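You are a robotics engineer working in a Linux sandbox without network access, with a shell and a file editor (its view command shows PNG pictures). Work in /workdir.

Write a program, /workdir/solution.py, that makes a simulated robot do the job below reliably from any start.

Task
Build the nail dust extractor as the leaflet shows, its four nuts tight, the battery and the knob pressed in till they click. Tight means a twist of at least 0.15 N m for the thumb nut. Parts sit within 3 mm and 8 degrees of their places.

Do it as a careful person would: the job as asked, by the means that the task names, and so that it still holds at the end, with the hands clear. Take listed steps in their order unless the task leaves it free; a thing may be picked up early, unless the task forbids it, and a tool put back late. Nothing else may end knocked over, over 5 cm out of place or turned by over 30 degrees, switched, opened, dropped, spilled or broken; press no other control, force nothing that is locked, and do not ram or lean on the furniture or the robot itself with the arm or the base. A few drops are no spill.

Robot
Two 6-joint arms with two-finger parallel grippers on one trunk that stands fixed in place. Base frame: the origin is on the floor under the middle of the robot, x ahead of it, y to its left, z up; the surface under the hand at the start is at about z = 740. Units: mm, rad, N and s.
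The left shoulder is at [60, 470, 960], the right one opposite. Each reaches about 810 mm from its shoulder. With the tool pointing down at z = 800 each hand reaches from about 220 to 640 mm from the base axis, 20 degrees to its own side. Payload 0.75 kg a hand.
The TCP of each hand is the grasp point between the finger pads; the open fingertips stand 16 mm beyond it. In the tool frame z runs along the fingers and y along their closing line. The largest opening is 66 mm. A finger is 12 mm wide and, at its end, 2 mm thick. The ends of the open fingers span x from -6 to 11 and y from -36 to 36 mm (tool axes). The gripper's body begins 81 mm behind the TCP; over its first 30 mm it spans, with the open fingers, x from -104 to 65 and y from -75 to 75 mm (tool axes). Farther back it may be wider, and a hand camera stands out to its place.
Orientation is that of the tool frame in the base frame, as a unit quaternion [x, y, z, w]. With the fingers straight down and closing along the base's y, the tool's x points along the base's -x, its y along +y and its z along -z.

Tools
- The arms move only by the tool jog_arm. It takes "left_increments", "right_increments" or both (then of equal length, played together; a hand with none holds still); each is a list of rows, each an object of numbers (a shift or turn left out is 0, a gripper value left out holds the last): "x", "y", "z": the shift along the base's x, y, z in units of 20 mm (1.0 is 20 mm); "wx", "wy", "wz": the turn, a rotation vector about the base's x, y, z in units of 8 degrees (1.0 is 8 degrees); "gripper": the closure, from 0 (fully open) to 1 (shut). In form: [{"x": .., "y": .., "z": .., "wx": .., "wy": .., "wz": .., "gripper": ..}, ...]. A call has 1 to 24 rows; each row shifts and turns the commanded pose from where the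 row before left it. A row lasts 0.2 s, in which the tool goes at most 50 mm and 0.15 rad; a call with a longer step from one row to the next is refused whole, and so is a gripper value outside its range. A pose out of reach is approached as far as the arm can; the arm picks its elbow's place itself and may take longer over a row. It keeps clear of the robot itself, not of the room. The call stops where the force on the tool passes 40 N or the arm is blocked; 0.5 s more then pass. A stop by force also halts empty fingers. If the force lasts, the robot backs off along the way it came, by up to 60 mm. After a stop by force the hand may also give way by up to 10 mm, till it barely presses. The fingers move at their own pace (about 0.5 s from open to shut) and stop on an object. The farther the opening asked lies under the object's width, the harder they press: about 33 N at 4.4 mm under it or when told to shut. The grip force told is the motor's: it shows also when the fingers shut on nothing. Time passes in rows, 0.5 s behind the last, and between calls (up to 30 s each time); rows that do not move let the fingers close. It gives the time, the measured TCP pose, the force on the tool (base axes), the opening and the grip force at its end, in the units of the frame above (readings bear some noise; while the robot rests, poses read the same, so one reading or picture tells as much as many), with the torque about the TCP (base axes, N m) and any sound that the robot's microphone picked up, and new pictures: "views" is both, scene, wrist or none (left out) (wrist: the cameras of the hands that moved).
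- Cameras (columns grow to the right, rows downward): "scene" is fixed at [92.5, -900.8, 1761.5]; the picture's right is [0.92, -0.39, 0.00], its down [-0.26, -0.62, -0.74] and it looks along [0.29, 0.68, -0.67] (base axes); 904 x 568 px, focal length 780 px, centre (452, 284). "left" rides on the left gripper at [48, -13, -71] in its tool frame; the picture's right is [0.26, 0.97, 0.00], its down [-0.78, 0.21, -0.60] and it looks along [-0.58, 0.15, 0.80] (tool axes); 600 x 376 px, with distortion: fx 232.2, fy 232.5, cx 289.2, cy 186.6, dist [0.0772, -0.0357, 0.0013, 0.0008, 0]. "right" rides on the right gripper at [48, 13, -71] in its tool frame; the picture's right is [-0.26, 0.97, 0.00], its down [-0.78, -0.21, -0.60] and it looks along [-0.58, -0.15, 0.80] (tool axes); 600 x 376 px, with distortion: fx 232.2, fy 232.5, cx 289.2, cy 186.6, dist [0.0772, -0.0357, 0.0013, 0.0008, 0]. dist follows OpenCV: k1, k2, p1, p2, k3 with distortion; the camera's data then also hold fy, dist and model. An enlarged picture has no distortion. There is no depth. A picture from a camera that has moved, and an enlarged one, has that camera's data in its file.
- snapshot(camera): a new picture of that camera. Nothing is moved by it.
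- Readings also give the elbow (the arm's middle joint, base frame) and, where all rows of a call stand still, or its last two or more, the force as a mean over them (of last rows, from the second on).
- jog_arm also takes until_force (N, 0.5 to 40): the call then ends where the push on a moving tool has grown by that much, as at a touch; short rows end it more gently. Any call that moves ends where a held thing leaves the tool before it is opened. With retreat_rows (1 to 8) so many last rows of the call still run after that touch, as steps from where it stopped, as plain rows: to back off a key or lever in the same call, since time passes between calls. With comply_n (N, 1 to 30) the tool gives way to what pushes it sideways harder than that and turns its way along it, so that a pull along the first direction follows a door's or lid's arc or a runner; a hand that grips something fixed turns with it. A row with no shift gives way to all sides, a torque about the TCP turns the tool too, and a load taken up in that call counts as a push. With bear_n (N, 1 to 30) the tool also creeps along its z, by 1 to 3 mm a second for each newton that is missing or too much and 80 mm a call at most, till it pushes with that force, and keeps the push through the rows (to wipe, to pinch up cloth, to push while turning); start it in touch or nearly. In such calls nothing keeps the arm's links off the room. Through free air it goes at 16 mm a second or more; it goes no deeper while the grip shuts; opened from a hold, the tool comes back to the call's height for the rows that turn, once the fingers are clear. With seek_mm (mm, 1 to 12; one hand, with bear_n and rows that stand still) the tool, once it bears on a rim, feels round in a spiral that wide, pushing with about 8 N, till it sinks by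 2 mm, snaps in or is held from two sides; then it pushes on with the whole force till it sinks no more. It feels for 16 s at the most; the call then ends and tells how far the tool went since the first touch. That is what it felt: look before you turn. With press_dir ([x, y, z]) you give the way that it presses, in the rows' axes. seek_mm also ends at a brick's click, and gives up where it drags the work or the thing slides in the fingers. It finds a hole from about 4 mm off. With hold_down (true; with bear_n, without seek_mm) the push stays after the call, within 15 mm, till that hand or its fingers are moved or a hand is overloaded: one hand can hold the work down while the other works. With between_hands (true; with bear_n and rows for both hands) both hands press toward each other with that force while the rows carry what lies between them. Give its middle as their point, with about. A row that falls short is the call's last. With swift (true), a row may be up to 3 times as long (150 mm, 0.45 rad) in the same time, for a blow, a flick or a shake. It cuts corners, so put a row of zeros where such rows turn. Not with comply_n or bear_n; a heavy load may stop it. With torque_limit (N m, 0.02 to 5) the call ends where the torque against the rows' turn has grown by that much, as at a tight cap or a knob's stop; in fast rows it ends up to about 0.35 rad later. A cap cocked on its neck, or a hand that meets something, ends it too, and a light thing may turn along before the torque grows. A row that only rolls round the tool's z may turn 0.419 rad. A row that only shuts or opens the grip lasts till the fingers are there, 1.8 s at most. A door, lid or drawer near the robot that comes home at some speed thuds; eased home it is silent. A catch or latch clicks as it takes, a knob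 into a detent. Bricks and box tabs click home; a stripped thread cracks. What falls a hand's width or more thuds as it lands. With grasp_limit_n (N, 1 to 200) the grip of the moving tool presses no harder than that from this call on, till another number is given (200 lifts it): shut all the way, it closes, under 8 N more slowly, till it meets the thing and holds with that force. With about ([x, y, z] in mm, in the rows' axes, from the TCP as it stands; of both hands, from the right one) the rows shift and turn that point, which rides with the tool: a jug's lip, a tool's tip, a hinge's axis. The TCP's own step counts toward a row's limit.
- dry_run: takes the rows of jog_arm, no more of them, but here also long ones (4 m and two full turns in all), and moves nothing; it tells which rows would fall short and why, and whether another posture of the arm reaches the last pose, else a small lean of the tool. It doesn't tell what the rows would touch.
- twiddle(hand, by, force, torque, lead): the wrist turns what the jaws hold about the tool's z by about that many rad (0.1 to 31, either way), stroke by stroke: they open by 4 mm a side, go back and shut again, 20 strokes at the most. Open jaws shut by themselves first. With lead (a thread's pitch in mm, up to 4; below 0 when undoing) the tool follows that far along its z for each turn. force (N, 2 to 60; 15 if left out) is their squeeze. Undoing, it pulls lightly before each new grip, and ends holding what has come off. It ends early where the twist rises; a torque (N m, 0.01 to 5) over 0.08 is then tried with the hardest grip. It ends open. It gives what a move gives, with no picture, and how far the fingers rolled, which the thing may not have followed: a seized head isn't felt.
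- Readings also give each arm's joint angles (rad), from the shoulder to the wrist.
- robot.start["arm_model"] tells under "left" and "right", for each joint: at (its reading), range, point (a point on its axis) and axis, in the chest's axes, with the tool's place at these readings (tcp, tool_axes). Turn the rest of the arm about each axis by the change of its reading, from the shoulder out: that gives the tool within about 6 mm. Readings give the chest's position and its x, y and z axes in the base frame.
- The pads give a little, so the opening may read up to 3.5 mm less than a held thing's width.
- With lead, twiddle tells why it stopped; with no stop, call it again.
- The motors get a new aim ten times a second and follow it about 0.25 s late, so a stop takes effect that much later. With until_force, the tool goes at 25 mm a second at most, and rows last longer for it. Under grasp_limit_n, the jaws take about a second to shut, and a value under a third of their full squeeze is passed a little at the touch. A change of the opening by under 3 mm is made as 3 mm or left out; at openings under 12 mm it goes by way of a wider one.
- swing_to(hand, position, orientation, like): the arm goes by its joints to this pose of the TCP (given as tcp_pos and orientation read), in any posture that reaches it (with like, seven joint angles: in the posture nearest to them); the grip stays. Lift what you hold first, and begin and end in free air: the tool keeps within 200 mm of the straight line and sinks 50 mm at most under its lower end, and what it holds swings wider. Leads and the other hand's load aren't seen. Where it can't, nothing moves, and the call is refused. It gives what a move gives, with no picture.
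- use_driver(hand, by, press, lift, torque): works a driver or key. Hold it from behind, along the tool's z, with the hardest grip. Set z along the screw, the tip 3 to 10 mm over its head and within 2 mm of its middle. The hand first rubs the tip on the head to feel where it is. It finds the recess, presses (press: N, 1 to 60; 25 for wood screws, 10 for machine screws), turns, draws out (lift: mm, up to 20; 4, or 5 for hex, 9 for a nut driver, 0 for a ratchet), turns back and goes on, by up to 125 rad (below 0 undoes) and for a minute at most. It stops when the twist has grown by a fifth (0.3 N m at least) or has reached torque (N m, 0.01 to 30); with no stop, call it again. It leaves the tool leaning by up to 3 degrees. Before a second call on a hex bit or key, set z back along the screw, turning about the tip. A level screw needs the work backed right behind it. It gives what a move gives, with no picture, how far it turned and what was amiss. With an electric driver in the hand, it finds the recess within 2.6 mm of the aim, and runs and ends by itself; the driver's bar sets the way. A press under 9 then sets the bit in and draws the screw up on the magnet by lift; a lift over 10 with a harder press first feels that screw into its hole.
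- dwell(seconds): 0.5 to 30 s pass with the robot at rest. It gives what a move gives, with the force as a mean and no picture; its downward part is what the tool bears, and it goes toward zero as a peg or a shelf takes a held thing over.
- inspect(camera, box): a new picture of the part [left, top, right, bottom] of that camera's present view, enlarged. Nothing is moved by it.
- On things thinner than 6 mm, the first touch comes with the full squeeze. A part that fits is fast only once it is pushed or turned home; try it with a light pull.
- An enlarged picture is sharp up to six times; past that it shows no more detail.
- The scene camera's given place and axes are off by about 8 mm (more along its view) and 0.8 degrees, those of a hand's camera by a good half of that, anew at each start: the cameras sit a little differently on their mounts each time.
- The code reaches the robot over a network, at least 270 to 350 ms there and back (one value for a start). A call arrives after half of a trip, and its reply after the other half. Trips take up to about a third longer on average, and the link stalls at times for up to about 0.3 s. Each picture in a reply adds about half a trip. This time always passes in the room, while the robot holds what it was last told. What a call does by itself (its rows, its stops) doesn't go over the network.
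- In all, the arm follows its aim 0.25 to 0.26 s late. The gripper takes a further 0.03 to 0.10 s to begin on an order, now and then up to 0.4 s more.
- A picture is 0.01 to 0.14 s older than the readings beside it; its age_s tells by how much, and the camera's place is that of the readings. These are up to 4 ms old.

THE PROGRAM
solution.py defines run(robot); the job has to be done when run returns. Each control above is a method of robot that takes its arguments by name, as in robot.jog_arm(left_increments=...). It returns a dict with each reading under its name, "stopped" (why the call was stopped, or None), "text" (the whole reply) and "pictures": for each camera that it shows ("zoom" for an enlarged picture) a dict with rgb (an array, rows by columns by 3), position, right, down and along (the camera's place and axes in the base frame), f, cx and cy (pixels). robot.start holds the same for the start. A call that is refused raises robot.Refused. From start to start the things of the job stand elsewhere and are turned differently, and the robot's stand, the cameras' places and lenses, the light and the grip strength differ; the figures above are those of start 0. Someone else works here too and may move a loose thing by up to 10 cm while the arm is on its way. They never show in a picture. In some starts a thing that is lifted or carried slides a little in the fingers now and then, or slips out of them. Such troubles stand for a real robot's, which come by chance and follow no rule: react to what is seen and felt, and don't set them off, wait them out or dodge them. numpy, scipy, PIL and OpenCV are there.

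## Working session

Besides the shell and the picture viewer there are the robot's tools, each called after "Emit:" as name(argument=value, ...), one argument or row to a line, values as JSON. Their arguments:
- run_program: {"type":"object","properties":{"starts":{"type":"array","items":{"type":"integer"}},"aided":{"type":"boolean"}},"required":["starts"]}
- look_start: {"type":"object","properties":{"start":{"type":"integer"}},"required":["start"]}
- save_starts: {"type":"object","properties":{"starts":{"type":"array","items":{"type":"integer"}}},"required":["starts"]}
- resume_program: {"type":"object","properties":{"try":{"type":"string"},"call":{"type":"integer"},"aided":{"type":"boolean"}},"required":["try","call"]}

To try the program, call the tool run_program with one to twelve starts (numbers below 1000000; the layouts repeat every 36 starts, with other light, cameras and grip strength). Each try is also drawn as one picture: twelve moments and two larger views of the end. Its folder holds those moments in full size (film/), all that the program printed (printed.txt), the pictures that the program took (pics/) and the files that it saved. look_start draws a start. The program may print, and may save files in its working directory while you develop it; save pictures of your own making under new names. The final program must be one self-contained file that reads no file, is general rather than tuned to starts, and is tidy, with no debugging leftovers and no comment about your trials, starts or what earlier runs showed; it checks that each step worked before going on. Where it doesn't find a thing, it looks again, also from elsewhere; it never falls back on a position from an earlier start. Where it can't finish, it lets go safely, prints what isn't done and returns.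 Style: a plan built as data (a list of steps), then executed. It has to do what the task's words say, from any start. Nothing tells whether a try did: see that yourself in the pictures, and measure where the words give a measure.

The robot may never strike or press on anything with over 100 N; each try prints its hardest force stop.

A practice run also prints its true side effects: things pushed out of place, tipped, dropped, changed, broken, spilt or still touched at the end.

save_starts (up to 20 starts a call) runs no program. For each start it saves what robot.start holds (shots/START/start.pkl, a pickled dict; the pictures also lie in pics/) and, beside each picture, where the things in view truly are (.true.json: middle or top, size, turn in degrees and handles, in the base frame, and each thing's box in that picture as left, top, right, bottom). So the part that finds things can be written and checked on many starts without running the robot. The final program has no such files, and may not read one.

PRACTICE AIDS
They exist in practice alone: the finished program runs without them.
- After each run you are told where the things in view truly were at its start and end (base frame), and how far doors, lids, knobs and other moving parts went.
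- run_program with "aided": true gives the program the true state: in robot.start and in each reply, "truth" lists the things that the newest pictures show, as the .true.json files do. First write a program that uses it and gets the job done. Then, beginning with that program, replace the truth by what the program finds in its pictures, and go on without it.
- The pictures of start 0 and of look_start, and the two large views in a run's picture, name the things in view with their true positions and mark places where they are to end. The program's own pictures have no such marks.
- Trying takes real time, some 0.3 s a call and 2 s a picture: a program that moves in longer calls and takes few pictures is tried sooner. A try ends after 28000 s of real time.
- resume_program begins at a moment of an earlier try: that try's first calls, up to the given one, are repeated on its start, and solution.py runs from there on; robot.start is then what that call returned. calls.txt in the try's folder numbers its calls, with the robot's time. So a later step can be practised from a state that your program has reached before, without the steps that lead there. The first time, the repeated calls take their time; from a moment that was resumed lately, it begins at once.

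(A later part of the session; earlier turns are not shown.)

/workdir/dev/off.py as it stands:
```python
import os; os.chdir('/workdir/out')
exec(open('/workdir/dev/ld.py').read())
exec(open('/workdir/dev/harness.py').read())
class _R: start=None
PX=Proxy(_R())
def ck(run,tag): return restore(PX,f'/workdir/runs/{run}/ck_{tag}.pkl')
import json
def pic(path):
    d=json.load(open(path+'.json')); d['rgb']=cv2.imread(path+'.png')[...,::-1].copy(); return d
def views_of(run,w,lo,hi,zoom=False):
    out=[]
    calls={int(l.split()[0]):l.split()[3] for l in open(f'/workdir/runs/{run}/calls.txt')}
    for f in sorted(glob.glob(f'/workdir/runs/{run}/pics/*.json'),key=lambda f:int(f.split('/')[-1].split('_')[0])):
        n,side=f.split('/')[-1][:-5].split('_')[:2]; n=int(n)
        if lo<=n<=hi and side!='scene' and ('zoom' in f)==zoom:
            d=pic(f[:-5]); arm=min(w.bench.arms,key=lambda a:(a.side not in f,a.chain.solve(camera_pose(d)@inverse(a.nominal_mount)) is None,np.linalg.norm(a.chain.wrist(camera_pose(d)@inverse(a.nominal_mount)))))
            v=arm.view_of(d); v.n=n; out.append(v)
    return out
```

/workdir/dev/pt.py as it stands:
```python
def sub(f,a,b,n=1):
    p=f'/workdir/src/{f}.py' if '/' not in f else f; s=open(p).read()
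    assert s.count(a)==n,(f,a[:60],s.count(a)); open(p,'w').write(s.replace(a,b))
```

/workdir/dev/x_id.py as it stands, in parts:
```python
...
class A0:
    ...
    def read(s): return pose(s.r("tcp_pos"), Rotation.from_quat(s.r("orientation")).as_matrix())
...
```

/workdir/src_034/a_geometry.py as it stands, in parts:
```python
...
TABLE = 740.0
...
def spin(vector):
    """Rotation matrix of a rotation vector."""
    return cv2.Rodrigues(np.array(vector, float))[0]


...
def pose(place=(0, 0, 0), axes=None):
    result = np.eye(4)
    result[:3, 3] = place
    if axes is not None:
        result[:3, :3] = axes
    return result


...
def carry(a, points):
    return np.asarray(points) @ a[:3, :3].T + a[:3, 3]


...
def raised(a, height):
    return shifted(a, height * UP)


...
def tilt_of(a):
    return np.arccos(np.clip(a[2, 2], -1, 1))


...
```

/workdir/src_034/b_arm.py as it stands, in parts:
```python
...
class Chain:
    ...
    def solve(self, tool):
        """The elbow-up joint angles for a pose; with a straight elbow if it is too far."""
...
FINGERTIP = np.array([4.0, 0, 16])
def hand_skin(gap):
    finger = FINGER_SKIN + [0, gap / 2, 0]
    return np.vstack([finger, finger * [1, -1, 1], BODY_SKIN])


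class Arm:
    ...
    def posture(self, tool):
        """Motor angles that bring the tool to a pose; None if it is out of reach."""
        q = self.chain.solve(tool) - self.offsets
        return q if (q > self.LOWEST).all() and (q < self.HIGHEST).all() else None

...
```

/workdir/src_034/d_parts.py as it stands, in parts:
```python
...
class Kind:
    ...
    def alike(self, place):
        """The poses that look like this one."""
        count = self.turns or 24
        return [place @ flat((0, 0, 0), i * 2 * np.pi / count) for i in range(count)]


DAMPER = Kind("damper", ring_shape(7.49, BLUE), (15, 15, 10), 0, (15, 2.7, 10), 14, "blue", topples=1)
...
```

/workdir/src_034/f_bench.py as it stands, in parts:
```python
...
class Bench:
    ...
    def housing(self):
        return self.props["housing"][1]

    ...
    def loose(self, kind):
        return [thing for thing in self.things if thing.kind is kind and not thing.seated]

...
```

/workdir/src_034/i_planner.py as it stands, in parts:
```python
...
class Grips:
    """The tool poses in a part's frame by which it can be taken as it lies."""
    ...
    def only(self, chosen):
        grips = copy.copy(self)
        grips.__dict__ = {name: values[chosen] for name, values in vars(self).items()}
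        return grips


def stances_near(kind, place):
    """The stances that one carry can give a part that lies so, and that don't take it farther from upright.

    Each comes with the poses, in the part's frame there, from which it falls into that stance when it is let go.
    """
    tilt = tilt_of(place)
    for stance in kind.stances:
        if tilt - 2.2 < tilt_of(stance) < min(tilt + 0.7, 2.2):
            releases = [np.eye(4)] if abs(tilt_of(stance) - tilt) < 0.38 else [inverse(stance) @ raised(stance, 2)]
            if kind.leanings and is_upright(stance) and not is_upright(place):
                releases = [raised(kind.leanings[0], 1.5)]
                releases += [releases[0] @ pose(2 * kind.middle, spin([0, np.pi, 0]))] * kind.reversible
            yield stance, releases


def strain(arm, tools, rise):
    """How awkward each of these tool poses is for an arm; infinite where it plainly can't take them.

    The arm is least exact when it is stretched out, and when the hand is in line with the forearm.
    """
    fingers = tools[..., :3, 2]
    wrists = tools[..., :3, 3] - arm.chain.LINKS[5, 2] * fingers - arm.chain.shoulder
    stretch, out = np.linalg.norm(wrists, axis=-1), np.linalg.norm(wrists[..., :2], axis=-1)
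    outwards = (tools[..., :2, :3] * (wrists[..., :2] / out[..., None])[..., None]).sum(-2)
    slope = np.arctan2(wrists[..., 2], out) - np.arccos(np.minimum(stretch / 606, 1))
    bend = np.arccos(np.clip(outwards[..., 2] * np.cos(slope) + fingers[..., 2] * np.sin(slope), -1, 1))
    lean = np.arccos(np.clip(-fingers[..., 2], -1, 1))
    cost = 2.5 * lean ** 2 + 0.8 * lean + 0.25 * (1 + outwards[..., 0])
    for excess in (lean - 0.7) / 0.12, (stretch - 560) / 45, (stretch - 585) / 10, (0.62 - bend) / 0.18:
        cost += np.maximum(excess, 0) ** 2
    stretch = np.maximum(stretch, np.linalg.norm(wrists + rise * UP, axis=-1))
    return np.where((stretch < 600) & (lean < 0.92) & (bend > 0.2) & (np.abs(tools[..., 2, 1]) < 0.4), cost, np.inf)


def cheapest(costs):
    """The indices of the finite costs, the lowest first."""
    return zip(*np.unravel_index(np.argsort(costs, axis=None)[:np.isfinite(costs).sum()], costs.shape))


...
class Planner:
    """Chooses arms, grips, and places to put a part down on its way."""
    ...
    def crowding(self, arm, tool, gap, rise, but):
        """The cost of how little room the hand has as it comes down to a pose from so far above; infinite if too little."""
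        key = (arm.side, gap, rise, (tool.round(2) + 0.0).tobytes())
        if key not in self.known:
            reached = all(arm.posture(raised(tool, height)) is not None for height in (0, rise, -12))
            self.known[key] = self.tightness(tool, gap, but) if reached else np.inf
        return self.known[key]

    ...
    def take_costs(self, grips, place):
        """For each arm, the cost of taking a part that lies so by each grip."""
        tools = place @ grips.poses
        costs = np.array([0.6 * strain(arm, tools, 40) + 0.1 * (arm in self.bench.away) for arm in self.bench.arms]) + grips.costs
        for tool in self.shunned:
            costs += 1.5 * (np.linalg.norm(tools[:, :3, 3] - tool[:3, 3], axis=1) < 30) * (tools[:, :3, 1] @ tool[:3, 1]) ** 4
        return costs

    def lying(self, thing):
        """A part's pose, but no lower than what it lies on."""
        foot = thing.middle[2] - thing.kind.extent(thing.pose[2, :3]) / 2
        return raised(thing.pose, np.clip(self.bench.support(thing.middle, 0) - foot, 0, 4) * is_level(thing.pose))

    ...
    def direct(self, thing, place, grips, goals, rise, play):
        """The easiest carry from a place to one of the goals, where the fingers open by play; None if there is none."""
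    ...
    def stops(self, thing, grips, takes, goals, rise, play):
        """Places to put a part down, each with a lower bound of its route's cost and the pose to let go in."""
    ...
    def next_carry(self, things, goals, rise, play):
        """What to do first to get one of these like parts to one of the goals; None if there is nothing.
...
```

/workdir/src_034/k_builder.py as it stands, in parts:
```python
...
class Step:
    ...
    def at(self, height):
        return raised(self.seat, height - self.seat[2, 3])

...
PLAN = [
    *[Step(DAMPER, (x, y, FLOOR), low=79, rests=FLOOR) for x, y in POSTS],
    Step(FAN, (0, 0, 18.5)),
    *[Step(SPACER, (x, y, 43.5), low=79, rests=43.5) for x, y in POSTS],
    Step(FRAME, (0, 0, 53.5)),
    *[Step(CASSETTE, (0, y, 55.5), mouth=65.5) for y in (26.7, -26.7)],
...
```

```bash
cd /workdir && sed -n '/STEP 3 /,$p' runs/034_start32/log.txt | cut -c1-220 | head -60; ls runs/034_start32 | head -40; sed -n 1,200p dev/harness.py; cat dev/x_log.py dev/x_full.py
```

```text
STEP 3 the damper at -52, -52 call 341 real 586 cpu 87
 TAKE damper [594.5 475.2 747.1] tilt 94 left lean 5->1 cost 6.5  [404.7 328.9 755.5] call 341
   fit damper q0.89 80 [ 0.3 -0.2 -0.2  0.  -0.   2. ]
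   down 355 [ 0.6 -1.   2.3 -0.2  0.1  0.1] push 0.4
  fit-shut 356 14.1 12.6
   gap 14.1 12.4
   down 364 [ 2.3 -0.4  1.2 -0.4 -0.6  0. ] push -0.6
 TROUBLE the damper  call 372
   fit damper q0.34 102 [-1.3  0.8  3.4  1.  -0.7 -0. ]
   fit damper q0.33 102 [-2.4  3.1  3.   0.9 -0.7 -0. ]
   fit damper q0.33 102 [-4.7  4.2  2.7  0.8 -0.7 -0.1]
   fit damper q0.34 102 [ 1.  -0.3  3.6  1.  -0.7  0. ]
   fit damper q0.88 80 [-0.1 -0.7 -0.6  2.6  2.5  2.1]
   fit damper q0.81 102 [ 0.1 -0.6 -2.2  3.4  3.4  0.8]
   fit damper q0.88 80 [  0.6   0.2  -0.6   2.2   2.9 -12.3]
   fit damper q0.81 102 [ -0.6  -1.6  -2.2   2.7   3.9 -13.5]
   fit damper q0.41 102 [ 2.4 -1.1 -7.3  6.8 -3.9  6.7]
   fit damper q0.39 102 [ 1.8 -0.9 -6.3  7.5 -1.2  6.2]
   fit damper q0.44 102 [ 2.7 -1.4 -7.7  4.4 -5.9  4.4]
   fit damper q0.44 102 [ 1.3 -2.9 -8.1 -4.4  3.2 -3.2]
   fit damper q0.78 102 [  2.2  -2.7  -1.8 -20.7 -20.5   0.7]
   fit damper q0.44 102 [ 3.7 -3.1 -9.8 -2.8 -3.7 -6. ]
   fit damper q0.44 102 [  3.4  -2.6 -11.   -0.4  -0.7   3. ]
   fit damper q0.43 102 [  3.7  -2.3 -10.5   0.4  -2.3  -0.3]
   fit damper q0.62 182 [-0.6  0.7  3.  -4.1 -4.1 -0. ]
   fit damper q0.61 182 [-0.  -0.   0.  -0.  -0.  -0.1]
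   fit damper q0.62 102 [-0.3  0.   0.5  0.1  0.1  0. ]
   fit damper q0.76 80 [ 0.2 -0.   0.6 -0.1 -0.1 -0. ]
   fit damper q0.67 102 [-0.2 -0.   0.3  0.1  0.1  0. ]
   fit damper q0.69 80 [ 0.3 -0.1  0.8 -0.1 -0.1 -0. ]
   fit damper q0.62 182 [-0.7  0.7  3.  -4.  -4.1 -0.6]
   fit damper q0.61 182 [-0.  -0.   0.  -0.  -0.  -0.1]
   fit damper q0.62 102 [-0.3  0.   0.5  0.1  0.1  0. ]
   fit damper q0.76 80 [ 0.2 -0.   0.6 -0.1 -0.1 -0. ]
   fit damper q0.67 102 [-0.2 -0.   0.3  0.1  0.1  0. ]
   fit damper q0.69 80 [ 0.3 -0.1  0.8 -0.1 -0.1 -0. ]
   fit damper q0.62 182 [-0.9  0.9  4.  -5.2 -5.2  0. ]
   fit damper q0.61 182 [-0. -0.  0. -0. -0. -0.]
   fit damper q0.62 102 [-0.3  0.   0.5  0.1  0.1  0. ]
   fit damper q0.76 80 [ 0.2 -0.   0.6 -0.1 -0.1 -0. ]
   fit damper q0.67 102 [-0.2 -0.   0.3  0.1  0.1  0. ]
   fit damper q0.69 80 [ 0.3 -0.1  0.8 -0.1 -0.1 -0. ]
   fit damper q0.26 204 [ -0.3   2.7   6.    9.6 -12.2   6.2]
   fit damper q0.24 204 [-0.4  0.5 -1.   0.  -0.   0.3]
   fit damper q0.35 102 [-0.  -0.2 -0.4 -0.   0.  -0. ]
   fit damper q0.17 102 [ 0.2  0.3 -0.1  0.  -0.   0. ]
   fit damper q0.31 102 [-0.4  0.1  0.6  0.  -0.   0. ]
   fit damper q0.26 102 [ 0.3 -0.   0.3  0.  -0.   0. ]
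   fit damper q0.30 204 [-3.   3.2 10.9  4.5 -8.3  2. ]
   fit damper q0.15 202 [-0.5 -1.   0.6  0.  -0.  -5.7]
   fit damper q0.34 102 [-0.  -0.1 -0.1 -0.  -0.  -0. ]
   fit damper q0.26 102 [ 0.1  0.3 -0.9  0.  -0.   0. ]
   fit damper q0.18 102 [ 0.1 -0.1 -0.2 -0.   0.  -0. ]
   fit damper q0.12 100 [-1.1 -0.4  0.  -0.   0.   0. ]
   fit damper q0.31 204 [ -2.7   0.4   5.7 -12.9  11.   -6.8]
   fit damper q0.25 204 [-0.6  0.2 -1.   0.  -0.   0.3]
   fit damper q0.32 102 [-0.3  0.2  0.8  0.  -0.   0. ]
   fit damper q0.30 102 [ 0.1 -0.1  0.3 -0.   0.  -0. ]
   fit damper q0.32 102 [-0.4  0.1  0.7  0.  -0.   0. ]
   fit damper q0.26 102 [ 0.4 -0.1  0.4  0.  -0.   0. ]
calls.txt
ck_00.pkl
ck_01.pkl
ck_02.pkl
ck_03.pkl
ck_18.pkl
ck_19.pkl
ck_20.pkl
f_0244.jpg
f_0253.jpg
f_0255.jpg
f_0270.jpg
f_0274.jpg
f_0277.jpg
f_0286.jpg
f_0289.jpg
f_0303.jpg
f_0307.jpg
f_0310.jpg
f_0319.jpg
f_0321.jpg
f_0337.jpg
f_0341.jpg
f_0344.jpg
f_0374.jpg
f_0376.jpg
f_0406.jpg
f_0415.jpg
f_0418.jpg
f_0433.jpg
f_0437.jpg
f_0459.jpg
f_0468.jpg
f_0471.jpg
f_0488.jpg
f_0492.jpg
f_0524.jpg
f_0550.jpg
f_0552.jpg
f_0558.jpg
import pickle,time,os,traceback
np.set_printoptions(suppress=True,precision=1,linewidth=220)
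LOG=open('log.txt','w')
def log(*a): print(*a,file=LOG,flush=True)
DEG=np.array([1,1,1,57.3,57.3,57.3])
def keep(v,gap=66): return dict(rgb=v.rgb,pose=v.pose,f=v.focal,c=v.centre,lens=v.lens,tool=v.tool,gap=gap)
class Proxy:
    def __init__(s,r): s._r=r; s.start=r.start; s.Refused=getattr(r,'Refused',None); s.n=0; s.last=r.start
    def __getattr__(s,name):
        f=getattr(s._r,name)
        def call(**k):
            s.n+=1; r=f(**k); s.last=r
            if r.get('stopped'): log('   STOP',s.n,name,r['stopped'])
            odd=[l for l in r['text'].split('\n') if l and not l.startswith(('left','right','time','chest'))]
            if odd and name not in('snapshot','inspect'): log('   TEXT',s.n,odd)
            return r
        return call
SHAPES=dict(robot=ROBOT_DECK,housing=HOUSING,walls=WALLS,zone=LEAFLET_ZONE,**{n:p[0] for n,p in PROPS.items()})
def plain(o,memo):
    if isinstance(o,Proxy): return ('@robot',)
    if isinstance(o,Step): return ('@step',PLAN.index(o))
    if isinstance(o,Kind): return ('@kind',o.name)
    if isinstance(o,(list,tuple)): return type(o)(plain(x,memo) for x in o)
    if isinstance(o,dict): return {plain(k,memo):plain(x,memo) for k,x in o.items()}
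    if isinstance(o,Shape): return ('@shape',[n for n,x in SHAPES.items() if x is o][0])
    if type(o).__name__ in globals() and hasattr(o,'__dict__'):
        if id(o) in memo: return ('@ref',id(o))
        memo[id(o)]=o; return ('@obj',id(o),type(o).__name__,plain(o.__dict__,memo))
    return o
def unplain(o,memo,robot):
    if isinstance(o,tuple) and o and isinstance(o[0],str) and o[0][:1]=='@':
        if o[0]=='@robot': return robot
        if o[0]=='@step': return PLAN[o[1]]
        if o[0]=='@kind': return [k for k in KIT if k.name==o[1]][0]
        if o[0]=='@shape': return SHAPES[o[1]]
        if o[0]=='@mat': return None
        if o[0]=='@ref': return memo[o[1]]
        x=object.__new__(globals()[o[2]]); memo[o[1]]=x; x.__dict__.update(unplain(o[3],memo,robot)); return x
    if isinstance(o,(list,tuple)): return type(o)(unplain(x,memo,robot) for x in o)
    if isinstance(o,dict): return {unplain(k,memo,robot):unplain(x,memo,robot) for k,x in o.items()}
    return o
def checkpoint(P,w,tag):
    pickle.dump((P.n,plain(w,{})),open(f'ck_{tag}.pkl','wb')); log(f'CK {tag} call {P.n} t {max(a.reply["time"] for a in w.bench.arms)}')
def restore(P,path):
    P.n,d=pickle.load(open(path,'rb')); return unplain(d,{},P)
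def overlay(v,shape,P,name,text=''):
    im=v.rgb[...,::-1].copy()
    for p in edge_pixels(v,shape,P)[1]: cv2.circle(im,(int(p[0]*16),int(p[1]*16)),12,(0,0,255),-1,cv2.LINE_AA,4)
    cv2.putText(im,text,(3,14),0,.5,(0,255,255),1); cv2.imwrite(name+'.jpg',im)

def run(robot):
    global PX
    PX=Proxy(robot)
    try: main(PX)
    except Exception: log(traceback.format_exc()); print(traceback.format_exc()[-300:])
    pickle.dump(REC,open('rec.pkl','wb'))
def peek(arm,pts,shapes=(),name='p'):
    v=arm.zoom(pts); im=v.rgb[...,::-1].copy()
    for shape,P in shapes:
        for p in edge_pixels(v,shape,P)[1]: cv2.circle(im,(int(p[0]*16),int(p[1]*16)),12,(0,0,255),-1,cv2.LINE_AA,4)
    cv2.imwrite('f_%04d%s.jpg'%(PX.n,name),im); return v
_refit=refit; TRACE=[0]; REC=[]
def refit(views,kind,guess,doubt,blurs=Fit.NEAR):
    f=_refit(views,kind,guess,doubt,blurs)
    if TRACE[0]:
        log('   fit',kind.name,'q%.2f'%f.quality,f.count,twist_between(guess,f.pose,guess[:3,3])*DEG); overlay(views[0],kind.shape,f.pose,'f_%04d'%PX.n,kind.name)
    return f
_play=Arm.play
def play(self,*a,**k):
    _play(self,*a,**k)
    REC.append((self.side,self.chain.solve(self.command),self.angles,np.r_[self.reading('ft_force'),self.reading('ft_torque')],self.way.copy(),self.aim))
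    if TRACE[0]>1: log('     ',PX.n,'z%.1f'%self.target[2,3],'err',self.error*DEG,'F',np.array(self.reading('ft_force')),'gap',self.gap)
Arm.play=play
cv2.setNumThreads(1)
def wrap(cls,name,before=None,after=None):
    f=getattr(cls,name)
    def g(self,*a,**k):
        if before: before(self,*a,**k)
        r=f(self,*a,**k)
        if after: after(self,r,*a,**k)
        return r
    setattr(cls,name,g)
def lean_of(T): return np.degrees(np.arccos(-T[2,2].clip(-1,1)))
wrap(Worker,'take',lambda s,how: log(' TAKE',how.thing.kind.name,how.thing.pose[:3,3],'tilt %.0f'%np.degrees(tilt_of(how.thing.pose)),how.arm.side,'lean %.0f->%.0f'%(lean_of(how.thing.pose@how.grip),lean_of(how.goal@how.grip)),'cost %.1f'%how.cost,'skew' if how.span>how.width else '',how.stop is None or how.stop[:3,3],'call',PX.n),
     lambda s,r,how: log('   gap',how.arm.gap,how.arm.reading('grasp_force')))
_Fit=Fit.__init__; LASTFIT=[None]
def _fit(s,*a,**k):
    _Fit(s,*a,**k); LASTFIT[0]=s
Fit.__init__=_fit
wrap(Worker,'housing_from',None,lambda s,r,arm: log('   housing q%.2f'%LASTFIT[0].quality,LASTFIT[0].count,twist_between(s.bench.housing,r,(arm.tool)[:3,3])*DEG))
wrap(Bench,'move_housing',lambda s,p: s.things and s.__dict__.get('real') is s and log('   MOVE_HOUSING q%.2f'%LASTFIT[0].quality,twist_between(s.housing,p,s.housing[:3,3])*DEG))
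wrap(Worker,'check_load',None,lambda s,r,arm: log('   load q%.2f'%r,'tilt %.1f'%np.degrees(tilt_of(arm.load.pose))))
wrap(Builder,'insert',None,lambda s,r,arm,place,depth,c: log('   insert',r,'over %.1f'%((arm.tool@arm.grip)[2,3]-place[2,3]),'err',arm.error*DEG,'push %.1f'%arm.push,'call',PX.n))
wrap(Worker,'sighted',None,lambda s,r,arm,th,pl: log('   sighted' if r is not None else '   NOT SIGHTED','q%.2f'%LASTFIT[0].quality,LASTFIT[0].count,twist_between(pl,LASTFIT[0].pose,th.middle)*DEG,'call',PX.n))
wrap(Planner,'stroke',None,lambda s,r,nut: log(' STROKE',r[0].side,len(r[1]),'lean %.0f'%lean_of(r[1][0]),'D %.0f'%np.linalg.norm((nut.middle-r[0].chain.shoulder)[:2])))
wrap(Planner,'fingertips_at',None,lambda s,r,*a: log(' POKE',r[0].side,'lean %.0f'%lean_of(r[1])))
wrap(Arm,'drag',lambda s,sh: log(' PULL',sh,'gap',s.gap,'call',PX.n))
wrap(Builder,'recover',lambda s,st: log(' RECOVER call',PX.n))
wrap(Finder,'examine',None,lambda s,r,spot,kinds: log(' EX',PX.n,spot,[k.name for k in kinds],r and (r.kind.name,r.pose[:3,3],'tilt %.0f'%np.degrees(tilt_of(r.pose)))))
wrap(Finder,'search',lambda s,kinds,near,reach,h: any(s.missing(k) for k in kinds) and log(' SEARCH',PX.n,[k.name for k in kinds if s.missing(k)],reach))
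wrap(Arm,'bear',None,lambda s,r,f: log('   bear',f,'err',s.error*DEG,'z %.1f'%s.tool[2,3],'F',np.array(s.reading('ft_force'))))
_Tr=Trouble.__init__
def _trouble(s,*a):
    _Tr(s,*a); log(' TROUBLE',*a,'call',PX.n)
Trouble.__init__=_trouble
TW=[]
_tw=Arm.twist
def _twist(s):
    t=_tw.fget(s); TW.append((t,s.error)); return t
Arm.twist=property(_twist)
def _turned(s,r,arm,tools,lo,c):
    log('   turn',PX.n,r,'z%.1f'%(tools[0][2,3]-TABLE),'tw',[int(100*t) for t,_ in TW],'maxerr',np.abs([e[:3] for _,e in TW]).max(0),'end',TW[-1][1][:3]); TW.clear()
wrap(Builder,'turn',None,_turned)
def do_steps(P,w,steps):
    for i in steps:
        log('STEP',i,PLAN[i],'call',P.n,'real %.0f cpu %.0f'%(time.time()-T0,time.process_time())); w.bench.real=w.bench
        w.do(PLAN[i]); del w.bench.real; checkpoint(P,w,'%02d'%(i+1))
T0=time.time()
wrap(Arm,'wiggle',lambda s,r: log('   wiggle',r,'z %.1f'%s.tool[2,3],'err',s.error*DEG,'push %.1f'%s.push))
def _dipped(s,r,goal): log('   dip',PX.n,s.error[:3])
wrap(Arm,'dip',None,_dipped)
wrap(Arm,'descend',None,lambda s,r,g,t=0: log('   down',PX.n,s.error*DEG,'push %.1f'%s.push))
wrap(Worker,'review',lambda s,spot: log(' REVIEW',spot,'call',PX.n))
wrap(Arm,'anchor',lambda s: log('   anchor',PX.n,s.side,s.error[:3]),lambda s,r: log('   anchored',s.adrift,s.error[:3]))
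_open=Arm.open_to
def _open_to(s,gap,**k):
    _open(s,gap,**k)
    if gap==0: log('  fit-shut',PX.n,s.gap,s.reading('grasp_force'))
Arm.open_to=_open_to
def main(P):
    w=Builder(P); w.prepare(); checkpoint(P,w,'00'); TRACE[0]=1
    log('housing',w.bench.housing[:3,3],np.degrees(yaw_of(w.bench.housing)),'props',len(w.bench.props),'things',len(w.bench.things))
    failed=[]
    for part in (range(13),[13],[14],[15],[16],[17],[18],[19]):
        if failed and failed[0]==0 and part[0]<17: continue
        try: do_steps(P,w,part)
        except Exception:
            log(traceback.format_exc()); failed.append(part[0]); w.bench.__dict__.pop('real',None)
            try: w.clear_hands()
            except Trouble: pass
    print('FAILED %s'%failed if failed else 'DONE')
    w.finish(); log('END real %.0f cpu %.0f'%(time.time()-T0,time.process_time()))
```

```bash
cd /workdir && cat dev/mont.py; ls runs/034_start32/pics | sed -n 1,400p | awk -F_ '$1>=340 && $1<=380' | head -30; grep -n -i 'damper' runs/034_start32/printed.txt | head; sed -n 340,378p runs/034_start32/calls.txt | cut -c1-160
```

```text
import sys,cv2,numpy as np
# mont.py out cols scale files...
out,cols,sc=sys.argv[1],int(sys.argv[2]),float(sys.argv[3])
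ims=[]
for f in sys.argv[4:]:
    im=cv2.imread(f); im=cv2.resize(im,None,fx=sc,fy=sc,interpolation=cv2.INTER_AREA if sc<1 else cv2.INTER_CUBIC)
    cv2.putText(im,f.split('/')[-1][:-4],(3,14),0,.5,(0,255,255),1); ims.append(im)
h=max(i.shape[0] for i in ims); w=max(i.shape[1] for i in ims)
rows=(len(ims)+cols-1)//cols
M=np.zeros((rows*h,cols*w,3),np.uint8)
for k,i in enumerate(ims): M[k//cols*h:k//cols*h+i.shape[0],k%cols*w:k%cols*w+i.shape[1]]=i
cv2.imwrite(out,M)
348_zoom.json
348_zoom.png
352_zoom.json
352_zoom.png
355_zoom.json
355_zoom.png
365_zoom.json
365_zoom.png
367_zoom.json
367_zoom.png
368_left.json
368_left.png
1:the damper at -52, -52: the frame can't be got out of the way
2:the damper at -52, -52: the frame can't be got out of the way
3:the damper at -52, -52: the frame can't be got out of the way
4:the damper at -52, -52: the frame can't be got out of the way
5:the damper at -52, -52: the frame can't be got out of the way
6:the damper at -52, -52: the frame can't be got out of the way
7:the damper at -52, -52: the frame can't be got out of the way
8:the damper at -52, -52: the frame can't be got out of the way
9:the damper at -52, -52: the frame can't be got out of the way
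340 727.1 s jog_arm
341 727.4 s inspect
342 731.1 s jog_arm
343 736.6 s jog_arm
344 736.9 s inspect
345 738.6 s jog_arm
346 740.2 s jog_arm
347 741.4 s jog_arm
348 742.6 s jog_arm
349 743.9 s jog_arm
350 745.1 s jog_arm
351 746.1 s jog_arm
352 747.1 s jog_arm
353 748.2 s jog_arm
354 749.2 s jog_arm
355 750.2 s jog_arm
356 751.9 s jog_arm
357 754.1 s jog_arm
358 759.8 s jog_arm
359 761.4 s jog_arm
360 763.0 s jog_arm
361 764.2 s jog_arm
362 765.4 s jog_arm
363 766.6 s jog_arm
364 767.9 s jog_arm
365 769.1 s jog_arm
366 770.3 s jog_arm
367 771.5 s jog_arm
368 772.8 s jog_arm
369 774.0 s jog_arm
370 775.0 s jog_arm
371 776.2 s jog_arm
372 778.6 s jog_arm
373 780.7 s jog_arm
374 781.0 s inspect
375 785.4 s jog_arm
376 785.7 s inspect
377 793.5 s jog_arm
378 796.1 s jog_arm
```

```bash
cd /workdir && python dev/mont.py out/m.png 3 0.6 runs/034_start32/f_0344.jpg runs/034_start32/f_0374.jpg runs/034_start32/f_0376.jpg runs/034_start32/pics/365_zoom.png runs/034_start32/pics/367_zoom.png runs/034_start32/pics/368_left.png
cat > dev/t2.py <<'E'
exec(open('/workdir/dev/off.py').read())
import time
w=ck('034_start32','03'); b=w.bench
th=b.loose(DAMPER)[0]; print(th.pose)
for t in b.things: print(t.kind.name,t.pose[:3,3],t.seated)
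step=PLAN[3]
how=step.next_carry(Planner(b)); print(how.arm.side,how.cost,how.stop,how.goal)
w2=ck('034_start32','18'); b=w2.bench
th=b.loose(DAMPER)[0]; print(th.pose)
t=time.time();how=step.next_carry(Planner(b)); print(how,time.time()-t)
E
python dev/t2.py
```

```text
[[ -0.1  -0.2   1.  594.5]
 [ -0.    1.    0.2 475.2]
 [ -1.   -0.   -0.1 747.1]
 [  0.    0.    0.    1. ]]
wrist rest [ 343.5 -301.1  747.7] False
cassette [ 591.1 -363.7  751.3] False
cassette [ 439.  -495.4  742.6] False
fan [407.3 525.3 743.7] False
battery [ 443.3 -288.3  749.1] False
grille [ 500.4 -172.2  758. ] False
frame [549.9 327.1 746.6] False
nut [290.8  43.5 740.7] False
nut [310.9 -10.8 741. ] False
nut [ 430.7 -346.1  749. ] False
nut [272.8 101.7 738.5] False
knob [ 278.7 -211.3  740.4] False
damper [594.5 475.2 747.1] False
damper [485.8 128.9 747.7] True
damper [380.8 128.9 747.7] True
damper [485.7  23.9 747.7] True
spacer [454.4 448.  746.9] False
spacer [328.4 321.7 745.2] False
spacer [279.6 370.  738.8] False
spacer [284.  298.5 738.6] False
left 6.504691989699781 [[  0.    0.7   0.7 404.7]
 [ -0.    0.7  -0.7 328.9]
 [ -1.    0.    0.  755.5]
 [  0.    0.    0.    1. ]] [[  0.    0.7   0.7 404.7]
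 [ -0.    0.7  -0.7 328.9]
 [ -1.    0.    0.  755.5]
 [  0.    0.    0.    1. ]]
[[  0.   -0.7  -0.7 410.3]
 [ -0.   -0.7   0.7 323.1]
 [ -1.   -0.   -0.  754.6]
 [  0.    0.    0.    1. ]]
None 5.392703533172607
```

View /workdir/out/m.png

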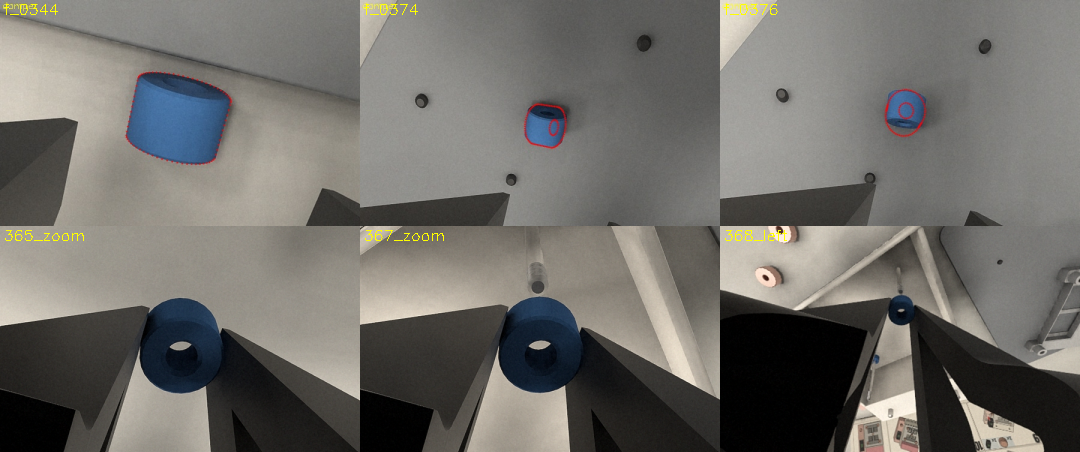

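```bash
cd /workdir && cat > dev/t2.py <<'E'
exec(open('/workdir/dev/off.py').read())
import time
step=PLAN[3]
def lean_of(T): return np.degrees(np.arccos(-T[2,2].clip(-1,1)))
for tag in ('03','18'):
    w=ck('034_start32',tag); b=w.bench
    th=b.loose(DAMPER)[0]; P=Planner(b)
    goals=DAMPER.alike(b.housing@step.at(step.low))
    start=P.lying(th); grips=Grips(DAMPER,start,True); takes=P.takes(th,grips,240)
    print(tag,len(grips.poses),np.isfinite(P.take_costs(grips,start)).sum(1),np.isfinite(takes).sum(1))
    for a,g in cheapest(takes):
        T=start@grips.poses[g]; print('   ',a,'%.2f'%takes[a,g],'z',T[:3,2].round(2),'y',T[:3,1].round(2),'tip',carry(T,FINGERTIP))
    grips, takes = grips.only(np.isfinite(takes).any(0)), takes[:, np.isfinite(takes).any(0)]
    st=sorted(P.stops(th,grips,takes,goals,step.rise,step.play),key=lambda s:s[0])
    print(len(st),[(round(c,1),p[:3,3].round(),round(tilt_of(p),1)) for c,p,r in st[:8]])
    print('upright',[(round(c,1),p[:3,3].round(),round(tilt_of(p),1)) for c,p,r in st if tilt_of(p)<.3][:8])
E
python dev/t2.py
```

```text
03 76 [44  0] [16  0]
    0 0.39 z [-0.1 -0.  -1. ] y [-0.1  1.  -0. ] tip [599.2 475.9 743.2]
    0 0.45 z [ 0. -0. -1.] y [-0.1  1.  -0. ] tip [599.5 476.  743.2]
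    0 0.47 z [-0.2 -0.  -1. ] y [-0.1  1.  -0. ] tip [598.9 475.9 743.3]
    0 0.60 z [ 0. -0. -1.] y [-0.1  1.  -0. ] tip [599.5 476.  745.7]
    0 0.60 z [ 0.1  0.  -1. ] y [-0.1  1.  -0. ] tip [599.8 476.  743.2]
    0 0.66 z [ 0.1  0.  -1. ] y [-0.1  1.  -0. ] tip [599.6 476.  745.7]
    0 0.66 z [-0.1 -0.  -1. ] y [-0.1  1.  -0. ] tip [599.4 475.9 745.7]
    0 0.77 z [ 0.2  0.  -1. ] y [-0.1  1.  -0. ] tip [599.7 476.  745.7]
    0 0.78 z [ 0.2  0.  -1. ] y [-0.1  1.  -0. ] tip [600.1 476.1 743.3]
    0 0.86 z [-0.2 -0.  -1. ] y [-0.1  1.  -0. ] tip [599.3 475.9 745.7]
    0 0.97 z [ 0.3  0.  -1. ] y [-0.1  1.  -0. ] tip [599.7 476.  745.8]
    0 0.97 z [ 0.3  0.  -1. ] y [-0.1  1.  -0. ] tip [600.4 476.1 743.3]
    0 1.36 z [ 0.3  0.1 -0.9] y [-0.1  1.  -0. ] tip [599.8 476.  745.8]
    0 1.73 z [ 0.3  0.1 -0.9] y [ 0.1 -1.  -0. ] tip [599.8 476.  745.8]
    0 2.46 z [ 0.4  0.1 -0.9] y [-0.1  1.  -0. ] tip [599.9 476.  745.8]
    0 2.96 z [ 0.4  0.1 -0.9] y [ 0.1 -1.  -0. ] tip [599.9 476.  745.8]
606 [(np.float64(6.4), array([307., 130., 748.]), np.float64(1.6)), (np.float64(6.4), array([307., 155., 748.]), np.float64(1.6)), (np.float64(6.4), array([307., 105., 748.]), np.float64(1.6)), (np.float64(6.4), array([307.,  80., 748.]), np.float64(1.6)), (np.float64(6.4), array([306., 105., 748.]), np.float64(1.6)), (np.float64(6.4), array([306., 130., 748.]), np.float64(1.6)), (np.float64(6.4), array([305.,  79., 748.]), np.float64(1.6)), (np.float64(6.5), array([307., -45., 748.]), np.float64(1.6))]
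upright [(np.float64(inf), array([ 508., -300.,  748.]), np.float64(0.0)), (np.float64(inf), array([ 508., -300.,  748.]), np.float64(0.0)), (np.float64(inf), array([ 508., -300.,  748.]), np.float64(0.0)), (np.float64(inf), array([ 508., -300.,  748.]), np.float64(0.0)), (np.float64(inf), array([ 533., -300.,  748.]), np.float64(0.0)), (np.float64(inf), array([ 533., -300.,  748.]), np.float64(0.0)), (np.float64(inf), array([ 533., -300.,  748.]), np.float64(0.0)), (np.float64(inf), array([ 533., -300.,  748.]), np.float64(0.0))]
18 76 [76  0] [50  0]
    0 0.11 z [-0. -0. -1.] y [0.7 0.7 0. ] tip [406.8 326.7 751.1]
    0 0.16 z [-0.1  0.1 -1. ] y [0.7 0.7 0. ] tip [406.6 326.9 751.1]
    0 0.20 z [ 0.1 -0.1 -1. ] y [0.7 0.7 0. ] tip [407.  326.4 751.1]
    0 0.24 z [-0.1  0.1 -1. ] y [0.7 0.7 0. ] tip [406.4 327.1 751.2]
    0 0.34 z [-0.2  0.2 -1. ] y [0.7 0.7 0. ] tip [406.2 327.3 751.2]
    0 0.39 z [-0. -0. -1.] y [-0.7 -0.7 -0. ] tip [406.8 326.7 751.1]
    0 0.44 z [-0.1  0.1 -1. ] y [-0.7 -0.7 -0. ] tip [406.6 326.9 751.1]
    0 0.47 z [-0.2  0.2 -0.9] y [0.7 0.7 0. ] tip [405.9 327.5 751.3]
    0 0.50 z [ 0.1 -0.1 -1. ] y [-0.7 -0.7 -0. ] tip [407.  326.4 751.1]
    0 0.52 z [-0.1  0.1 -1. ] y [-0.7 -0.7 -0. ] tip [406.4 327.1 751.2]
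    0 0.61 z [-0.2  0.2 -1. ] y [-0.7 -0.7 -0. ] tip [406.2 327.3 751.2]
    0 0.62 z [-0.3  0.3 -0.9] y [0.7 0.7 0. ] tip [405.7 327.7 751.4]
    0 0.69 z [ 0.1 -0.1 -1. ] y [0.7 0.7 0. ] tip [407.2 326.2 751.2]
    0 0.71 z [-0. -0. -1.] y [0.7 0.7 0. ] tip [406.8 326.7 753.6]
    0 0.73 z [-0.2  0.2 -0.9] y [-0.7 -0.7 -0. ] tip [405.9 327.5 751.3]
    0 0.76 z [-0.1  0.1 -1. ] y [0.7 0.7 0. ] tip [406.7 326.7 753.6]
    0 0.79 z [ 0.1 -0.1 -1. ] y [0.7 0.7 0. ] tip [406.9 326.6 753.6]
    0 0.79 z [-0.3  0.3 -0.9] y [0.7 0.7 0. ] tip [405.6 327.9 751.6]
    0 0.84 z [-0.1  0.1 -1. ] y [0.7 0.7 0. ] tip [406.7 326.8 753.6]
    0 0.87 z [-0.3  0.3 -0.9] y [-0.7 -0.7 -0. ] tip [405.7 327.7 751.4]
    0 0.94 z [-0.2  0.2 -1. ] y [0.7 0.7 0. ] tip [406.6 326.9 753.6]
    0 0.99 z [-0.4  0.4 -0.8] y [0.7 0.7 0. ] tip [405.4 328.1 751.7]
    0 0.99 z [-0. -0. -1.] y [-0.7 -0.7 -0. ] tip [406.8 326.7 753.6]
    0 1.04 z [-0.3  0.3 -0.9] y [-0.7 -0.7 -0. ] tip [405.6 327.9 751.6]
    0 1.04 z [-0.1  0.1 -1. ] y [-0.7 -0.7 -0. ] tip [406.7 326.7 753.6]
    0 1.06 z [ 0.1 -0.1 -1. ] y [-0.7 -0.7 -0. ] tip [407.2 326.2 751.2]
    0 1.07 z [-0.2  0.2 -0.9] y [0.7 0.7 0. ] tip [406.5 326.9 753.7]
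    0 1.09 z [ 0.1 -0.1 -1. ] y [-0.7 -0.7 -0. ] tip [406.9 326.6 753.6]
    0 1.12 z [-0.1  0.1 -1. ] y [-0.7 -0.7 -0. ] tip [406.7 326.8 753.6]
    0 1.21 z [-0.5  0.5 -0.8] y [0.7 0.7 0. ] tip [405.2 328.3 751.9]
    0 1.21 z [-0.2  0.2 -1. ] y [-0.7 -0.7 -0. ] tip [406.6 326.9 753.6]
    0 1.22 z [-0.3  0.3 -0.9] y [0.7 0.7 0. ] tip [406.5 327.  753.7]
    0 1.22 z [-0.4  0.4 -0.8] y [-0.7 -0.7 -0. ] tip [405.4 328.1 751.7]
    0 1.25 z [ 0.1 -0.1 -1. ] y [0.7 0.7 0. ] tip [406.9 326.5 753.6]
    0 1.33 z [-0.2  0.2 -0.9] y [-0.7 -0.7 -0. ] tip [406.5 326.9 753.7]
    0 1.39 z [-0.3  0.3 -0.9] y [0.7 0.7 0. ] tip [406.4 327.1 753.7]
    0 1.43 z [-0.5  0.5 -0.8] y [-0.7 -0.7 -0. ] tip [405.2 328.3 751.9]
    0 1.47 z [-0.3  0.3 -0.9] y [-0.7 -0.7 -0. ] tip [406.5 327.  753.7]
    0 1.59 z [-0.4  0.4 -0.8] y [0.7 0.7 0. ] tip [406.3 327.2 753.8]
    0 1.62 z [ 0.1 -0.1 -1. ] y [-0.7 -0.7 -0. ] tip [406.9 326.5 753.6]
    0 1.62 z [ 0.2 -0.2 -1. ] y [0.7 0.7 0. ] tip [407.4 326.  751.2]
    0 1.64 z [-0.3  0.3 -0.9] y [-0.7 -0.7 -0. ] tip [406.4 327.1 753.7]
    0 1.81 z [-0.5  0.5 -0.8] y [0.7 0.7 0. ] tip [406.2 327.3 753.8]
    0 1.82 z [-0.4  0.4 -0.8] y [-0.7 -0.7 -0. ] tip [406.3 327.2 753.8]
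    0 1.96 z [-0.5  0.5 -0.7] y [-0.7 -0.7 -0. ] tip [405.  328.4 752.1]
    0 2.03 z [-0.5  0.5 -0.8] y [-0.7 -0.7 -0. ] tip [406.2 327.3 753.8]
    0 2.16 z [ 0.2 -0.2 -1. ] y [0.7 0.7 0. ] tip [407.  326.5 753.6]
    0 2.56 z [-0.5  0.5 -0.7] y [-0.7 -0.7 -0. ] tip [406.1 327.4 753.9]
    0 3.15 z [-0.5  0.5 -0.6] y [-0.7 -0.7 -0. ] tip [404.9 328.6 752.4]
    0 3.75 z [-0.5  0.5 -0.6] y [-0.7 -0.7 -0. ] tip [406.  327.5 754. ]
606 [(np.float64(5.1), array([333., 200., 740.]), np.float64(0.0)), (np.float64(5.1), array([433., 375., 748.]), np.float64(0.0)), (np.float64(5.1), array([308., 200., 740.]), np.float64(0.0)), (np.float64(5.1), array([308., 225., 740.]), np.float64(0.0)), (np.float64(5.1), array([433., 350., 748.]), np.float64(0.0)), (np.float64(5.1), array([408., 400., 748.]), np.float64(0.0)), (np.float64(5.1), array([383., 250., 748.]), np.float64(0.0)), (np.float64(5.1), array([433., 400., 748.]), np.float64(0.0))]
upright [(np.float64(5.1), array([333., 200., 740.]), np.float64(0.0)), (np.float64(5.1), array([433., 375., 748.]), np.float64(0.0)), (np.float64(5.1), array([308., 200., 740.]), np.float64(0.0)), (np.float64(5.1), array([308., 225., 740.]), np.float64(0.0)), (np.float64(5.1), array([433., 350., 748.]), np.float64(0.0)), (np.float64(5.1), array([408., 400., 748.]), np.float64(0.0)), (np.float64(5.1), array([383., 250., 748.]), np.float64(0.0)), (np.float64(5.1), array([433., 400., 748.]), np.float64(0.0))]
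```

```bash
cd /workdir && cat > dev/t2.py <<'E'
exec(open('/workdir/dev/off.py').read())
import time
step=PLAN[3]
def lean_of(T): return np.degrees(np.arccos(-T[2,2].clip(-1,1)))
for tag in ('18',):
    w=ck('034_start32',tag); b=w.bench
    th=b.loose(DAMPER)[0]; P=Planner(b)
    goals=DAMPER.alike(b.housing@step.at(step.low))
    start=P.lying(th); grips=Grips(DAMPER,start,True); takes=P.takes(th,grips,240)
    grips, takes = grips.only(np.isfinite(takes).any(0)), takes[:, np.isfinite(takes).any(0)]
    st=sorted(P.stops(th,grips,takes,goals,step.rise,step.play),key=lambda s:s[0])
    print([round(s[0],1) for s in st[::20]])
    for c,p,r in st[:6]+st[100:104]:
        first=P.direct(th,start,grips,[r],40,6)
        second=P.direct(th,p,Grips(DAMPER,p),goals,step.rise,step.play)
        print('%.1f'%c,p[:3,3],round(tilt_of(p),1),first and first.cost,second and second.cost)
        puts=r@grips.poses
        costs=P.take_costs(grips,start)+[strain(arm,puts,40) for arm in b.arms]
        for a,g in list(cheapest(costs))[:5]:
            arm=b.arms[a]; T=puts[g]
            skin=hand_skin(21); pts=carry(T,skin); need=np.clip(0.07*(16-skin[:,2])-3,-3,8)
            room=b.room(pts,[th],12,-100); j=np.argmin(room-np.maximum(need+2,1)); k=np.argmin(pts[:,2]-TABLE-need-8*(skin[:,2]<-20))
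            print('    %.1f lean %.0f->%.0f'%(costs[a,g],lean_of(start@grips.poses[g]),lean_of(T)),[arm.posture(raised(T,h)) is not None for h in (0,40,-12)],arm.chain.solve(T).round(2)*57.3,'room',room[j].round(1),skin[j],'table',(pts[k,2]-TABLE).round(1),skin[k], P.crowding(arm,T,21,40,[th]))
E
python dev/t2.py
```

```text
[np.float64(5.1), np.float64(5.1), np.float64(5.1), np.float64(5.1), np.float64(5.2), np.float64(5.6), np.float64(6.0), np.float64(6.1), np.float64(6.2), np.float64(6.2), np.float64(6.2), np.float64(6.3), np.float64(7.6), np.float64(9.4), np.float64(inf), np.float64(inf), np.float64(inf), np.float64(inf), np.float64(inf), np.float64(inf), np.float64(inf), np.float64(inf), np.float64(inf), np.float64(inf), np.float64(inf), np.float64(inf), np.float64(inf), np.float64(inf), np.float64(inf), np.float64(inf), np.float64(inf)]
5.1 [333.2 200.4 740. ] 0.0 None 0.10125263318885479
    6.0 lean 15->49 [True, True, True] [-44.7  62.5  59.6   0.  107.2   0. ] room -3.9 [-114.1  -10.9 -115.1] table -11.4 [-104.   24.  -81.] inf
    6.5 lean 15->49 [True, True, True] [-44.7  63.   59.    0.  107.7   0. ] room -3.8 [-112.8  -24.  -112.3] table -9.8 [-104.   24.  -81.] inf
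5.1 [433.2 375.4 748. ] 0.0 None 0.10126275549425283
    6.0 lean 15->49 [True, True, True] [-14.3  61.9  59.6   0.6 107.7   0.6] room -4.6 [-114.1  -10.9 -115.1] table -3.4 [-104.   24.  -81.] inf
    6.5 lean 15->49 [True, True, True] [-14.3  61.9  59.    0.6 108.3   0.6] room -5.4 [-112.8  -24.  -112.3] table -1.8 [-104.   24.  -81.] inf
5.1 [308.2 200.4 740. ] 0.0 None 0.10137308258156075
    6.0 lean 15->49 [True, True, True] [-46.4  59.   67.   -1.1 103.1  -1.1] room -3.9 [-114.1  -10.9 -115.1] table -11.4 [-104.   24.  -81.] inf
    6.5 lean 15->49 [True, True, True] [-46.4  59.   66.5  -1.1 103.1  -1.1] room -3.8 [-112.8  -24.  -112.3] table -9.8 [-104.   24.  -81.] inf
5.1 [308.2 225.4 740. ] 0.0 None 0.10145534810587241
    6.0 lean 15->49 [True, True, True] [-44.7  56.2  73.9   0.   99.1   0. ] room -3.9 [-114.1  -10.9 -115.1] table -11.4 [-104.   24.  -81.] inf
    6.5 lean 15->49 [True, True, True] [-44.7  56.2  73.3   0.   99.7   0. ] room -3.8 [-112.8  -24.  -112.3] table -9.8 [-104.   24.  -81.] inf
5.1 [433.2 350.4 748. ] 0.0 None 0.10142046673526821
    6.0 lean 15->49 [True, True, True] [-17.2  63.   56.7  -1.7 109.4  -1.7] room -4.6 [-114.1    2.2 -115.1] table -3.4 [-104.   24.  -81.] inf
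    6.5 lean 15->49 [True, True, True] [-17.2  63.6  55.6  -1.7 110.   -1.7] room -4.2 [-114.1   15.3 -115.1] table -1.8 [-104.   24.  -81.] inf
5.1 [408.2 400.4 748. ] 0.0 None 0.10155453711638476
    6.0 lean 15->49 [True, True, True] [-12.6  56.2  72.2   1.7 100.8   2.3] room -2.7 [-112.9  -24.  -100.7] table -3.4 [-104.   24.  -81.] inf
    6.5 lean 15->49 [True, True, True] [-12.6  56.2  71.6   1.7 101.4   2.3] room -2.5 [-111.8   24.   -98.2] table -1.8 [-104.   24.  -81.] inf
5.6 [ 333.2 -149.6  748. ] 0.0 None 0.3335555905921941
    6.3 lean 15->49 [True, True, True] [-55.6  64.2  54.4 -59.6  41.8 -91.1] room -19.8 [-83.3 -24.  -91.4] table -3.4 [-104.   24.  -81.] inf
    6.8 lean 15->49 [True, True, True] [-55.6  63.6  55.  -59.6  41.8 -90.5] room -19.4 [-83.3 -24.  -91.4] table -1.8 [-104.   24.  -81.] inf
5.6 [ 333.2 -149.6  748. ] 0.0 None 0.3335555905921941
    6.3 lean 15->49 [True, True, True] [-76.2  63.   57.3  61.3  39.   91.1] room -15.4 [ -75.   24. -146.] table -3.4 [-104.   24.  -81.] inf
    6.8 lean 15->49 [True, True, True] [-76.2  62.5  57.9  61.3  39.   90.5] room -17.0 [ -75.   24. -146.] table -1.8 [-104.   24.  -81.] inf
5.6 [ 358.2 -149.6  748. ] 0.0 None 0.3331559889019903
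    6.3 lean 15->49 [True, True, True] [-73.9  64.7  53.9  59.   37.8  95.1] room 9.6 [ -75.   24. -146.] table -3.4 [-104.   24.  -81.] inf
    6.8 lean 15->49 [True, True, True] [-73.9  64.2  54.4  59.   37.8  94.5] room 8.0 [ -75.   24. -146.] table -1.8 [-104.   24.  -81.] inf
5.6 [ 358.2 -124.6  748. ] 0.0 None 0.33347873309623643
    6.3 lean 15->49 [True, True, True] [-72.8  59.6  64.7  65.9  34.4  87.1] room 9.6 [ -75.   24. -146.] table -3.4 [-104.   24.  -81.] inf
    6.8 lean 15->49 [True, True, True] [-73.3  59.   65.3  66.5  34.4  86.5] room 8.0 [ -75.   24. -146.] table -1.8 [-104.   24.  -81.] inf
```

```bash
cd /workdir && python - <<'E'
exec(open('/workdir/dev/pt.py').read())
sub('i_planner',"releases += [releases[0] @ pose(2 * kind.middle, spin([0, np.pi, 0]))] * kind.reversible","releases += [releases[0] @ pose(2 * kind.middle, spin([np.pi, 0, 0]))] * kind.reversible")
sub('i_planner',"""    return np.where((stretch < 600) & (lean < 0.92) & (bend > 0.2) & (np.abs(tools[..., 2, 1]) < 0.4), cost, np.inf)
""","""    clear = tools[..., 2, :] @ [-104, 0, -81, 1] > TABLE + 12
    return np.where(clear & (stretch < 600) & (lean < 0.92) & (bend > 0.2) & (np.abs(tools[..., 2, 1]) < 0.4), cost, np.inf)
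""")
E
cat > dev/t2.py <<'E'
exec(open('/workdir/dev/off.py').read())
import time
step=PLAN[3]
def lean_of(T): return np.degrees(np.arccos(-T[2,2].clip(-1,1)))
for tag in ('03','18'):
    w=ck('034_start32',tag); b=w.bench
    th=b.loose(DAMPER)[0]
    for k in range(4):
        t=time.time();how=step.next_carry(Planner(b))
        print(tag,how and (how.arm.side,round(how.cost,1),'lean %.0f->%.0f'%(lean_of(th.pose@how.grip),lean_of(how.goal@how.grip)),how.stop is None or (how.stop[:3,3],round(tilt_of(how.stop),2))),'%.1fs'%(time.time()-t))
        if not how or how.stop is None: break
        th.pose=how.stop
E
head -5 dev/ld.py; python dev/t2.py
```

```text
import pickle,cv2,numpy as np,sys,glob
for f in sorted(glob.glob('/workdir/src/*.py')): exec(compile(open(f).read(),f,'exec'))
sys.path.insert(0,'/workdir/dev')
from plot import grid as tile, plot
np.set_printoptions(suppress=True,precision=2,linewidth=200)
03 ('left', np.float64(3.4), 'lean 20->40', (array([383.2, 325.4, 748. ]), np.float64(0.0))) 2.1s
03 ('left', np.float64(0.0), 'lean 0->0', True) 0.0s
18 ('left', np.float64(2.9), 'lean 40->24', (array([583.2, 400.4, 748. ]), np.float64(0.0))) 2.2s
18 ('left', np.float64(0.1), 'lean 0->0', True) 0.0s
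```

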